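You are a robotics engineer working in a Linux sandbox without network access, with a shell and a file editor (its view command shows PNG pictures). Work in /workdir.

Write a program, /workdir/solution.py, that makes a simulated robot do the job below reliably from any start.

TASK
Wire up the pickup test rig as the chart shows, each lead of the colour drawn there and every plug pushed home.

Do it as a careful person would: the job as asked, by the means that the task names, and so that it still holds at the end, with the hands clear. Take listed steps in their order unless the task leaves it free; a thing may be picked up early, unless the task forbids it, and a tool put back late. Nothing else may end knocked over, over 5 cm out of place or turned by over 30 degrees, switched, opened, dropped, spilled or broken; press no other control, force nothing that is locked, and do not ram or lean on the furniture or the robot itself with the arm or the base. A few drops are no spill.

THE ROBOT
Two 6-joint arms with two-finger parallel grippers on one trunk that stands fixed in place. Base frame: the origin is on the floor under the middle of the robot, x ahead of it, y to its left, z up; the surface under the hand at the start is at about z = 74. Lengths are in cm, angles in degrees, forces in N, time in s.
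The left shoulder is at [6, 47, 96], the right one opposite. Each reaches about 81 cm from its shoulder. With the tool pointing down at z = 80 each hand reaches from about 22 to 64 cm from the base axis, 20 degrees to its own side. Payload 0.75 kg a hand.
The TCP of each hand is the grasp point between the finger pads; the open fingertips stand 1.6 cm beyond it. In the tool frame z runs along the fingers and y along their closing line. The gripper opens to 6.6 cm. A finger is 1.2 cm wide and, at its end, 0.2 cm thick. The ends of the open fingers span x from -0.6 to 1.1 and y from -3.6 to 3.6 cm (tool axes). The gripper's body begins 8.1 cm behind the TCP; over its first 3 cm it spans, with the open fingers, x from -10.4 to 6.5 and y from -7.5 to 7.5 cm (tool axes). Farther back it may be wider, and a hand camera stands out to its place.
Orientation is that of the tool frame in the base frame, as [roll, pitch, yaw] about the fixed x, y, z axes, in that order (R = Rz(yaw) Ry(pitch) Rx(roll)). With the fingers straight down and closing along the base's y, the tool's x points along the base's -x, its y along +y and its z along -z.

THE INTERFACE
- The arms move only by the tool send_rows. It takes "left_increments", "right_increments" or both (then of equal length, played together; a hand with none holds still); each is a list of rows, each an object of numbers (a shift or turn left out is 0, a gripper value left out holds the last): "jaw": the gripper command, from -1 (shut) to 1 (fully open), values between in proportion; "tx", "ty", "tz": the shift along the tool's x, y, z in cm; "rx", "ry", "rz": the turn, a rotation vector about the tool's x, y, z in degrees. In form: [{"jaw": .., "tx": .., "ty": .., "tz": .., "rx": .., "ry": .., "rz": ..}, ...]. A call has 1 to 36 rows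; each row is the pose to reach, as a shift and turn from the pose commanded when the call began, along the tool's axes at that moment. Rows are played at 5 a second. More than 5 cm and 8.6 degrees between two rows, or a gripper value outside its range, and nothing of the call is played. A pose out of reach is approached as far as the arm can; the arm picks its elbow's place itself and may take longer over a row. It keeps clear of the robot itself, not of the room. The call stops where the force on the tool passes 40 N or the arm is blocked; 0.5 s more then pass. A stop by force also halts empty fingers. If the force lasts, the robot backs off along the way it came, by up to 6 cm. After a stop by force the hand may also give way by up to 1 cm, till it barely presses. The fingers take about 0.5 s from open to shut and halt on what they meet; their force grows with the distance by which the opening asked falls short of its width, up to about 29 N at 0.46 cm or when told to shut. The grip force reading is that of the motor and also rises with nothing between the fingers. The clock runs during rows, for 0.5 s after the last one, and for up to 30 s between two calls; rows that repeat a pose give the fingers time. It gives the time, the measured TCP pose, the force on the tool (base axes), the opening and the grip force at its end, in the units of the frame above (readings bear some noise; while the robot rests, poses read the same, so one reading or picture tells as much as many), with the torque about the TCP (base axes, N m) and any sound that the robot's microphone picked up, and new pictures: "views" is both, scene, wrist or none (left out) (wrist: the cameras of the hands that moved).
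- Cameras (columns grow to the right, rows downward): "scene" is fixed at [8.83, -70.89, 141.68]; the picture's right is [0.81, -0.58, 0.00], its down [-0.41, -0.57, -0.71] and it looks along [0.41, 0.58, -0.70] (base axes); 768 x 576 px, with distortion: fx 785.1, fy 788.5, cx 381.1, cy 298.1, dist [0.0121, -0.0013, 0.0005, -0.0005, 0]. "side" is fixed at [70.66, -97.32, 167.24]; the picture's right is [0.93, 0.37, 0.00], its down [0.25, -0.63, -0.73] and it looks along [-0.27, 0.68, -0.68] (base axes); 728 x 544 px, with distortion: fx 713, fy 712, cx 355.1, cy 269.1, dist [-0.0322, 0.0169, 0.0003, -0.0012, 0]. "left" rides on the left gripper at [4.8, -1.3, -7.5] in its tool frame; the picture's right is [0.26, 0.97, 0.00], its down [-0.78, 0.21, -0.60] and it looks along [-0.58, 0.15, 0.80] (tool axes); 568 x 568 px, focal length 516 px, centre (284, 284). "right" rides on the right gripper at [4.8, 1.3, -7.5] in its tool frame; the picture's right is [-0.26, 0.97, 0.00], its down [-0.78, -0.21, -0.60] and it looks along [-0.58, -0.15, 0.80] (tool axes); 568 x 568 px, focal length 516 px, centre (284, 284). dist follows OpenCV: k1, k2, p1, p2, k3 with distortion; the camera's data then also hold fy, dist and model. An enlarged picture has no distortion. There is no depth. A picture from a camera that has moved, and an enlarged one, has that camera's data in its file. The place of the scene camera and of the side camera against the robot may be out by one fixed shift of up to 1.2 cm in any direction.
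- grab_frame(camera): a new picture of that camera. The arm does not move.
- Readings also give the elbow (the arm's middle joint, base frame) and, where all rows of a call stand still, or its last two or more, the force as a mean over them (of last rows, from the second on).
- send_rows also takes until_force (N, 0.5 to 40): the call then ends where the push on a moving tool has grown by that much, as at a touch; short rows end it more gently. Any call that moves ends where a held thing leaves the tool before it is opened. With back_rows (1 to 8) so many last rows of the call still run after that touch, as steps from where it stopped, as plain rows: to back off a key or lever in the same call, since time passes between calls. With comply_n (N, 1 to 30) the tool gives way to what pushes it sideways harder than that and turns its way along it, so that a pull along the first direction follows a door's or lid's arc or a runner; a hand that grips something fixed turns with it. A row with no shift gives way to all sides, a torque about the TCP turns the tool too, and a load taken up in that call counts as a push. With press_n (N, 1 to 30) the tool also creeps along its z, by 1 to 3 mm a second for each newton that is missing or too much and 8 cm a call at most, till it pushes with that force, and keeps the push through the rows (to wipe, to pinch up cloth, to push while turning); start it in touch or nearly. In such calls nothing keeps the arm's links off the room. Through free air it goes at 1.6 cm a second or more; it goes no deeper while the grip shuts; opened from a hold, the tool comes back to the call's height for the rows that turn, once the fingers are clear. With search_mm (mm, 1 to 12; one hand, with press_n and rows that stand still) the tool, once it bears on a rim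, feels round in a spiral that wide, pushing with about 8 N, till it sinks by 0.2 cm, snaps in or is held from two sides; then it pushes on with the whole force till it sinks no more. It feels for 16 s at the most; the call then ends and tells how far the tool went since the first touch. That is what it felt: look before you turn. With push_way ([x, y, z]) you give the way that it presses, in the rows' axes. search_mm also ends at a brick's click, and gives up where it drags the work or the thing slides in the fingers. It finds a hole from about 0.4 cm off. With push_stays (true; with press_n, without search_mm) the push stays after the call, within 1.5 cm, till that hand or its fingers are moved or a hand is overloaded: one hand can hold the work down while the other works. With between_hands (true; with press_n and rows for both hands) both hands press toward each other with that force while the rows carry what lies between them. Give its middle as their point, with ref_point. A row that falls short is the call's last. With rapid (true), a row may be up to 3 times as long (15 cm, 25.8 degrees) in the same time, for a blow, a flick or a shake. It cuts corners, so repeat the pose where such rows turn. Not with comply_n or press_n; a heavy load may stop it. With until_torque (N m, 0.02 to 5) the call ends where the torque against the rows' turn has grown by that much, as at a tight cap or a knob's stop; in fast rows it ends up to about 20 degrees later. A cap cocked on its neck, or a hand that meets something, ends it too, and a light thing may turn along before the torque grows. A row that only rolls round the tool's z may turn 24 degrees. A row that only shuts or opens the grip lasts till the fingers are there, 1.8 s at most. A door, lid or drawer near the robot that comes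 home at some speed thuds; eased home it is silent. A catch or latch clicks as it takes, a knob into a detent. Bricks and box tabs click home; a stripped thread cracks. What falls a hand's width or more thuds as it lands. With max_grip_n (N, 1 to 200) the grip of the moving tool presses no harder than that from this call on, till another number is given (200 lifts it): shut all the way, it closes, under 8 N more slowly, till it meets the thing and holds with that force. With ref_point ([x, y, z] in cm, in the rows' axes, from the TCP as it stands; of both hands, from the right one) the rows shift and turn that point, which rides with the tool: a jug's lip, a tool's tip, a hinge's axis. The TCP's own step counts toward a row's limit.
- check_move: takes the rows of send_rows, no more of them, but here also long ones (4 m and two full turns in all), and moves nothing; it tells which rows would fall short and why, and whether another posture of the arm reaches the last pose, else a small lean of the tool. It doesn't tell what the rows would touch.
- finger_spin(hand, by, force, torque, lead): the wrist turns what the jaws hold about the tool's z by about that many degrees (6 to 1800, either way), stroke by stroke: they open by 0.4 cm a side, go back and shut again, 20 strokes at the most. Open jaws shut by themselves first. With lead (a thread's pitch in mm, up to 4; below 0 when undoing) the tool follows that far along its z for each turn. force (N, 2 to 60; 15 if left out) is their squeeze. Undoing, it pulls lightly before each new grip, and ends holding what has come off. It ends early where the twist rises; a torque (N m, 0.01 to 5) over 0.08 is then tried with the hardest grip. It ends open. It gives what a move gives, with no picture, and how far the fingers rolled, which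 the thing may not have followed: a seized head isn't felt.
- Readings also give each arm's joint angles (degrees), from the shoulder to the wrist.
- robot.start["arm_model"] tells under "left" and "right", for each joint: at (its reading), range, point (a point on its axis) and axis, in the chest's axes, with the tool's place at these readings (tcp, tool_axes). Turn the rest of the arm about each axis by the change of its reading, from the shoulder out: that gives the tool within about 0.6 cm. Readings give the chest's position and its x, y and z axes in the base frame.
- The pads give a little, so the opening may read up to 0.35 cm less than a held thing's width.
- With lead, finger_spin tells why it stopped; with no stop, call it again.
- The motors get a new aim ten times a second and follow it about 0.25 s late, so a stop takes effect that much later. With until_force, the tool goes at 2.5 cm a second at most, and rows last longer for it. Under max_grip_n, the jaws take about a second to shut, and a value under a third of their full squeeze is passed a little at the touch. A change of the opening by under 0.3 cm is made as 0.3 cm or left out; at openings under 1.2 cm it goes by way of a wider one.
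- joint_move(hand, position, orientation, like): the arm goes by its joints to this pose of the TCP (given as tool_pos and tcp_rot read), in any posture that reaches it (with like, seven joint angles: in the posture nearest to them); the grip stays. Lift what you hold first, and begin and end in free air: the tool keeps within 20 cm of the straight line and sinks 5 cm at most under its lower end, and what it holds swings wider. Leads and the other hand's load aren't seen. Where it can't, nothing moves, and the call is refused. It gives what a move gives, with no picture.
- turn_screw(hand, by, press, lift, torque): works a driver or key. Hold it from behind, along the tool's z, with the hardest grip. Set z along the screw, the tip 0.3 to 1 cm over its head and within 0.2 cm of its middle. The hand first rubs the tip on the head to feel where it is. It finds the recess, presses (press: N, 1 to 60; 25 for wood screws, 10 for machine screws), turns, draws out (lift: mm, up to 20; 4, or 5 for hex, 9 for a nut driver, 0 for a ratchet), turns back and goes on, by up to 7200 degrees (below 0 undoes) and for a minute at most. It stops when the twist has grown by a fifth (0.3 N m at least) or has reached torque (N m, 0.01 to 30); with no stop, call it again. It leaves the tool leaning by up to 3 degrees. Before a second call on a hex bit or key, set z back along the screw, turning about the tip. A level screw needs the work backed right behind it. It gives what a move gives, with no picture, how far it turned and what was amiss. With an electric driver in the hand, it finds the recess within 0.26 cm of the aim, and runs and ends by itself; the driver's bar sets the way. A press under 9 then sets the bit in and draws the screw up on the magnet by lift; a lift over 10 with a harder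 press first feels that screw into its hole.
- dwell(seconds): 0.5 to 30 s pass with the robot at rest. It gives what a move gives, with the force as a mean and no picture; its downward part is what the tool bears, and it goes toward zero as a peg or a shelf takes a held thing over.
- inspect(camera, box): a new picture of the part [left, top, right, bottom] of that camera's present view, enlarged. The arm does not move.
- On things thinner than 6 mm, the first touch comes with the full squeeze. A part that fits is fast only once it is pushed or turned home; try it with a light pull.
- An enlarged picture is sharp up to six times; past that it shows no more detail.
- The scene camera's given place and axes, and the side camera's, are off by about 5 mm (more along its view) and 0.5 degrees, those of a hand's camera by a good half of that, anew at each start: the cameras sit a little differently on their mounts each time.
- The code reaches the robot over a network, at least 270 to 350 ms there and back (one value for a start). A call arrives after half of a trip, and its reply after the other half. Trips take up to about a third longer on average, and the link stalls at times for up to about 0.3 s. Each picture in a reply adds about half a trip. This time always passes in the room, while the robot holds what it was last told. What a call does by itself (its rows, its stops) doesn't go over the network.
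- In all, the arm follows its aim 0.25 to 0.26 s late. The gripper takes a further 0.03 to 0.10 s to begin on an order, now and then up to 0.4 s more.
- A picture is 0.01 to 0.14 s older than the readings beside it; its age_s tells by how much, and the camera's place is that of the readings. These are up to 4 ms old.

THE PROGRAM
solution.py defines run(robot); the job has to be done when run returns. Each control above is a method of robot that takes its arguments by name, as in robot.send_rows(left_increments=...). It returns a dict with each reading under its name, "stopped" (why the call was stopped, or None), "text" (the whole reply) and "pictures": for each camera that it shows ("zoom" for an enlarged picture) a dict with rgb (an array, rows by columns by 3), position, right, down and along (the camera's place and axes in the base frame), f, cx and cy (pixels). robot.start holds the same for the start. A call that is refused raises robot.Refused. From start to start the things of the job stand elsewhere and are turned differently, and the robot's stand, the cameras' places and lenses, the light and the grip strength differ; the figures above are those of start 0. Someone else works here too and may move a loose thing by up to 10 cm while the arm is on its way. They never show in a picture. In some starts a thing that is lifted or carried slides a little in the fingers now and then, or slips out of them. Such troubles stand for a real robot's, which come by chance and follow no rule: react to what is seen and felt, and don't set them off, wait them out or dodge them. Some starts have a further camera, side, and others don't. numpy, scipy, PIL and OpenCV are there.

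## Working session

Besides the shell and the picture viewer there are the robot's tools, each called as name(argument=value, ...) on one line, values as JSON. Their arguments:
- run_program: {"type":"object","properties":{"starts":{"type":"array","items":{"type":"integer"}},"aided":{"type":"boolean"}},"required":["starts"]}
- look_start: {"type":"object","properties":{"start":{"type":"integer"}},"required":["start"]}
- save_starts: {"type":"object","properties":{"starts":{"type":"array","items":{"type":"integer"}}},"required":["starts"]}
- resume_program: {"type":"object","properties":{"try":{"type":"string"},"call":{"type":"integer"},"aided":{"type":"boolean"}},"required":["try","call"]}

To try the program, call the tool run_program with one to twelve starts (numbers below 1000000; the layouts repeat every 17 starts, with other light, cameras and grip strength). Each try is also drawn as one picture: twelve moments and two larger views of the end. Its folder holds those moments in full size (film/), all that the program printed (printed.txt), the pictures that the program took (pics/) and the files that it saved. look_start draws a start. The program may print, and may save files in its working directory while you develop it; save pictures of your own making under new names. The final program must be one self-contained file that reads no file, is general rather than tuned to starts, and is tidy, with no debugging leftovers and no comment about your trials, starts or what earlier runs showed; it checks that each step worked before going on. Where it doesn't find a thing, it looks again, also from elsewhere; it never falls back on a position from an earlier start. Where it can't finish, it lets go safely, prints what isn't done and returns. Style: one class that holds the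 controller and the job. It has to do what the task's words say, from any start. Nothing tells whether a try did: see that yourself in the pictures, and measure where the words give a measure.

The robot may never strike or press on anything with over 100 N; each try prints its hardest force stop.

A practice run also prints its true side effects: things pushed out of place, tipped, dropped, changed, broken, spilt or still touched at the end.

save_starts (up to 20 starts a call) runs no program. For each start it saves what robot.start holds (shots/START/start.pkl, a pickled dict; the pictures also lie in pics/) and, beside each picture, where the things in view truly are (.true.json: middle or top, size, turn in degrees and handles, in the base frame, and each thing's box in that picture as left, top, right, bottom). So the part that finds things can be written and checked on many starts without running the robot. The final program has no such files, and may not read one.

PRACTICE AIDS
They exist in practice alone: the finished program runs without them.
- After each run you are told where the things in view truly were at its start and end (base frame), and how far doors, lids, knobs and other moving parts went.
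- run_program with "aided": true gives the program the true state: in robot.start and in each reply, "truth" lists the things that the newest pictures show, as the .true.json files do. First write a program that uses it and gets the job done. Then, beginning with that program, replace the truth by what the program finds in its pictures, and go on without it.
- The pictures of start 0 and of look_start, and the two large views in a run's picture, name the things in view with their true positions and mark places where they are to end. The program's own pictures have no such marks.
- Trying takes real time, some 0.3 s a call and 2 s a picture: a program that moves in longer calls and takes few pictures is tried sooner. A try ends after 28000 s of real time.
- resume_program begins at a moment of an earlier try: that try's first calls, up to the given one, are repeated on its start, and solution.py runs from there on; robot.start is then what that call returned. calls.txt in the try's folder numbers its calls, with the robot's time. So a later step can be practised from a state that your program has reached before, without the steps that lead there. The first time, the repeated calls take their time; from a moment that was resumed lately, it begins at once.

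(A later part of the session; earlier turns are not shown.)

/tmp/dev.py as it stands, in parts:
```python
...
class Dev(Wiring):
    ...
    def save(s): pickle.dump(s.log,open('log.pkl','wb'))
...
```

resume_program(try="058_start201", call=910, aided=true)

```text
start 201: the program ran to its end; ended at 2485 s after 6 calls; force stops 0; side effects: none; picture: runs/060_start201/film.png
truly, at the start (base frame, cm): blue lead middle [59.1, 29.5, 74.3]; blue plug middle [58.8, 20.0, 74.6], turned 122.0 degrees; blue plug middle [54.9, 20.9, 74.6], turned 33.0 degrees; yellow lead middle [44.6, 33.9, 74.3]; yellow plug middle [46.7, 24.6, 74.6], turned 115.0 degrees; yellow plug middle [42.7, 24.5, 74.6], turned 124.0 degrees; red lead middle [34.6, 34.7, 74.4]; red plug middle [38.8, 26.0, 74.6], turned 26.0 degrees; red plug middle [34.9, 26.0, 74.6], turned 36.0 degrees; black lead middle [30.0, 34.4, 74.4]; black plug middle [31.3, 25.4, 74.6], turned -104.0 degrees; black plug middle [27.6, 24.8, 74.6], turned 153.0 degrees; green lead middle [51.4, -38.6, 74.3]; green plug middle [53.8, -29.4, 74.6], turned 46.0 degrees; green plug middle [49.8, -29.3, 74.6], turned 133.0 degrees; black lead middle [35.4, -33.2, 74.3]
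truly, at the end (base frame, cm): blue lead middle [47.7, 3.1, 86.7]; blue plug middle [41.1, 2.1, 79.3], turned 98.0 degrees; blue plug middle [51.7, 9.5, 79.3], turned 108.0 degrees; yellow lead middle [46.8, -5.2, 87.0]; yellow plug middle [41.1, -2.7, 79.3], turned 93.0 degrees; yellow plug middle [51.7, -1.5, 79.3], turned 101.0 degrees; red lead middle [36.0, 9.4, 87.5]; red plug middle [30.3, 11.9, 79.5], turned -173.0 degrees; red plug middle [41.1, 11.0, 79.5], turned 102.0 degrees; black lead middle [28.1, 5.7, 86.8]; black plug middle [30.3, 0.9, 79.3], turned 86.0 degrees; black plug middle [30.3, 7.1, 79.3], turned 89.0 degrees; green lead middle [46.9, -7.7, 87.3]; green plug middle [41.1, -7.5, 79.3], turned 85.0 degrees; green plug middle [51.7, -12.5, 79.3], turned 73.0 degrees; black lead middle [30.1, -9.4, 82.9]
view 16 [('black plug', [30.3, 0.9, 79.3], 0), ('black plug', [30.3, 7.1, 79.3], 0)]
[140, 170, 420, 400] 16 [('black plug', [30.3, 0.9, 79.3], 0), ('black plug', [30.3, 7.1, 79.3], 0)]
[210, 190, 350, 320] 16 [('black plug', [30.3, 0.9, 79.3], 0), ('black plug', [30.3, 7.1, 79.3], 0)]
[120, 310, 220, 410] 16 [('black plug', [30.3, 0.9, 79.3], 0), ('black plug', [30.3, 7.1, 79.3], 0)]
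[340, 295, 420, 385] 16 [('black plug', [30.3, 0.9, 79.3], 0), ('black plug', [30.3, 7.1, 79.3], 0)]
near 16 [('black plug', [30.3, 0.9, 79.3], 0), ('black plug', [30.3, 7.1, 79.3], 0)]
```

```bash
cd /workdir; cp src/old/solution_058.py solution.py; sha256sum solution.py; cmp solution.py runs/059_start236/solution.py && echo same_as_tested; cat runs/060*/printed.txt
```

```text
51c93da3051011eafef27ce6453da7a957171725e44dd70d149822f0e67af16b  solution.py
same_as_tested
view 16 [('black plug', [30.3, 0.9, 79.3], 0), ('black plug', [30.3, 7.1, 79.3], 0)]
[140, 170, 420, 400] 16 [('black plug', [30.3, 0.9, 79.3], 0), ('black plug', [30.3, 7.1, 79.3], 0)]
[210, 190, 350, 320] 16 [('black plug', [30.3, 0.9, 79.3], 0), ('black plug', [30.3, 7.1, 79.3], 0)]
[120, 310, 220, 410] 16 [('black plug', [30.3, 0.9, 79.3], 0), ('black plug', [30.3, 7.1, 79.3], 0)]
[340, 295, 420, 385] 16 [('black plug', [30.3, 0.9, 79.3], 0), ('black plug', [30.3, 7.1, 79.3], 0)]
near 16 [('black plug', [30.3, 0.9, 79.3], 0), ('black plug', [30.3, 7.1, 79.3], 0)]
```

```bash
cd /workdir; cmp solution.py runs/059_start236/solution.py && cmp solution.py runs/058_start200/solution.py && echo same_as_tested; ls runs/060_start201/pics; python3 - <<'E'
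import glob
from PIL import Image, ImageDraw
fs=sorted(glob.glob('runs/060_start201/pics/*.png'))[-6:]
W=520
out=Image.new('RGB',(W*3,W*2))
for i,f in enumerate(fs):
    im=Image.open(f).convert('RGB'); im.thumbnail((W,W),Image.LANCZOS); ImageDraw.Draw(im).text((5,5),f.split('/')[-1],fill='red'); out.paste(im,(W*(i%3),W*(i//3)))
out.save('/tmp/m1.png')
E
```

```text
same_as_tested
978_right.json
978_right.png
979_right.json
979_right.png
980_zoom.json
980_zoom.png
981_zoom.json
981_zoom.png
982_zoom.json
982_zoom.png
983_zoom.json
983_zoom.png
984_right.json
984_right.png
```

View /tmp/m1.png

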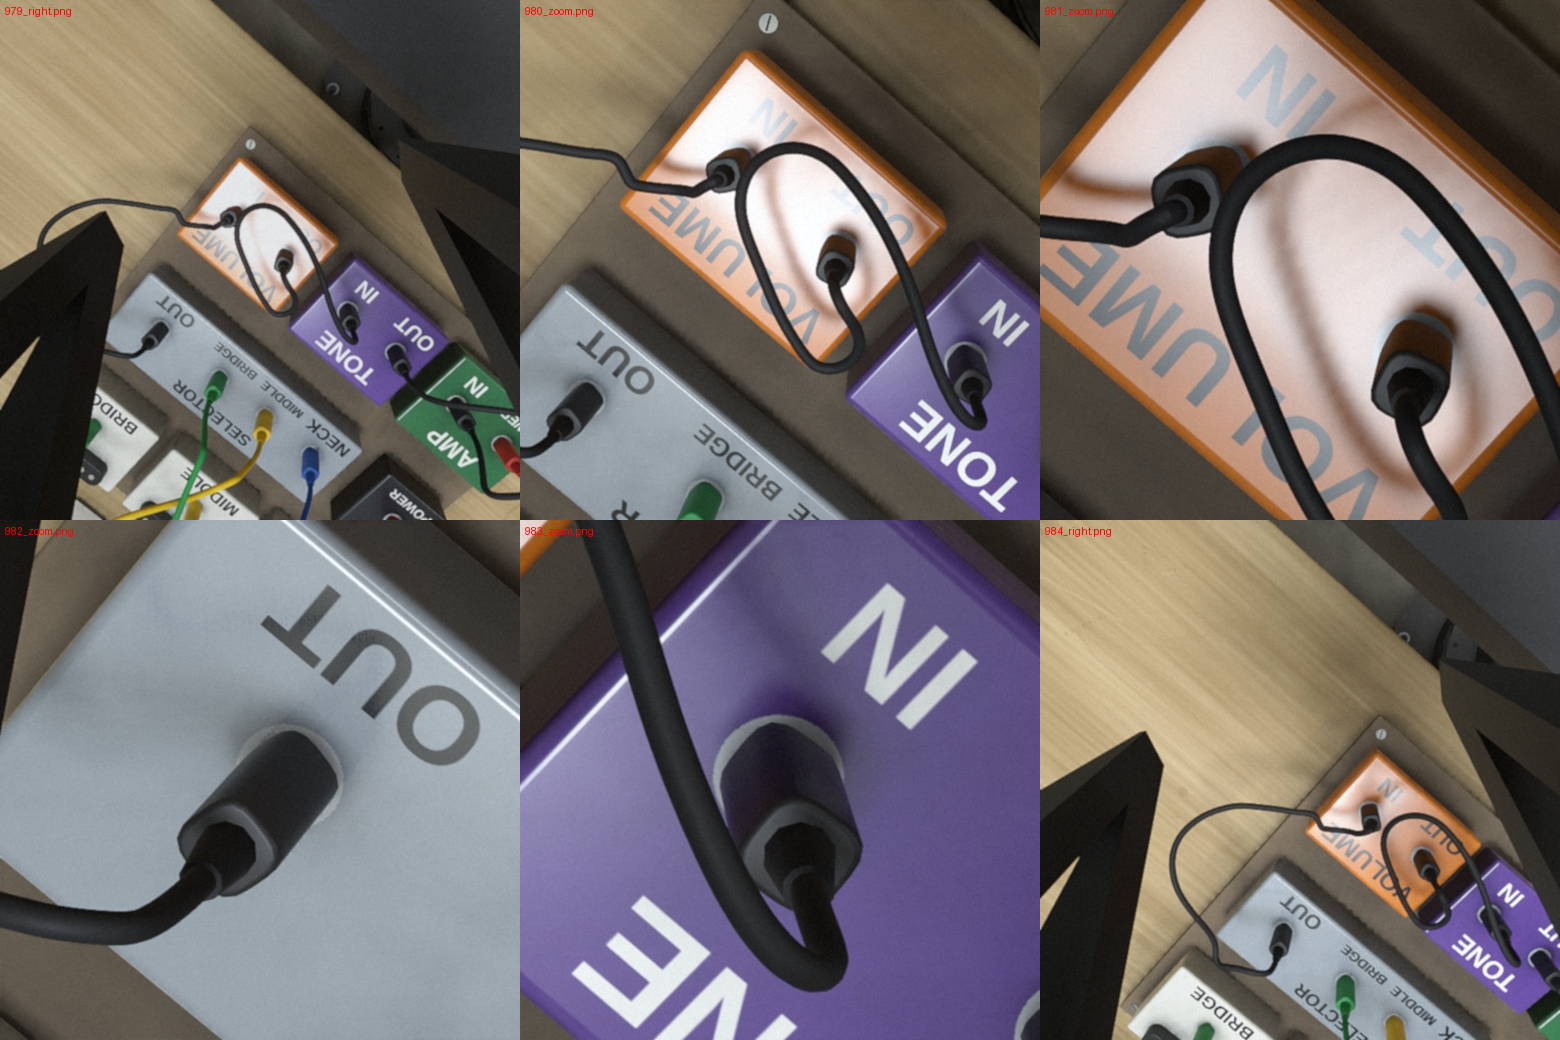

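```bash
cd /workdir; python3 -c "import solution; print('imports ok')"; grep -nE "^(import|from|class) " solution.py; grep -nEi "open\(|pickle|imread|imwrite|truth|#dev|debug|trial|todo|start [0-9]|layout" solution.py; grep -n "print(" solution.py; sed -n 1,10p solution.py; cat runs/05[89]_start*/printed.txt | grep -c "not done"; sha256sum solution.py
```

```text
imports ok
8:import re
9:from contextlib import suppress
10:from functools import partial
11:from itertools import product
12:from types import SimpleNamespace
14:import cv2
15:import numpy as np
16:from scipy.ndimage import maximum_filter
17:from scipy.optimize import least_squares
18:from scipy.spatial.distance import cdist
19:from scipy.spatial.transform import Rotation
651:class Wiring:
1661:                print(f'{colour} lead: {trouble}')
1691:            print(f'stopped: {trouble}')
1697:                print(f'not done: {name} has no plug pushed home')
"""Wires up the pickup test rig with two arms.

For each lead one hand picks up a plug, and the other pinches the cord near the second plug, so that this hangs
ready. The first hand puts its plug in, takes the hanging one and puts that in too. The hand cameras find the things
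and check the steps; a hole is found by sight and touch, and a plug is home when it has snapped in.
Lengths are in cm, angles in degrees, forces in N.
"""
import re
from contextlib import suppress
from functools import partial
0
51c93da3051011eafef27ce6453da7a957171725e44dd70d149822f0e67af16b  solution.py
```

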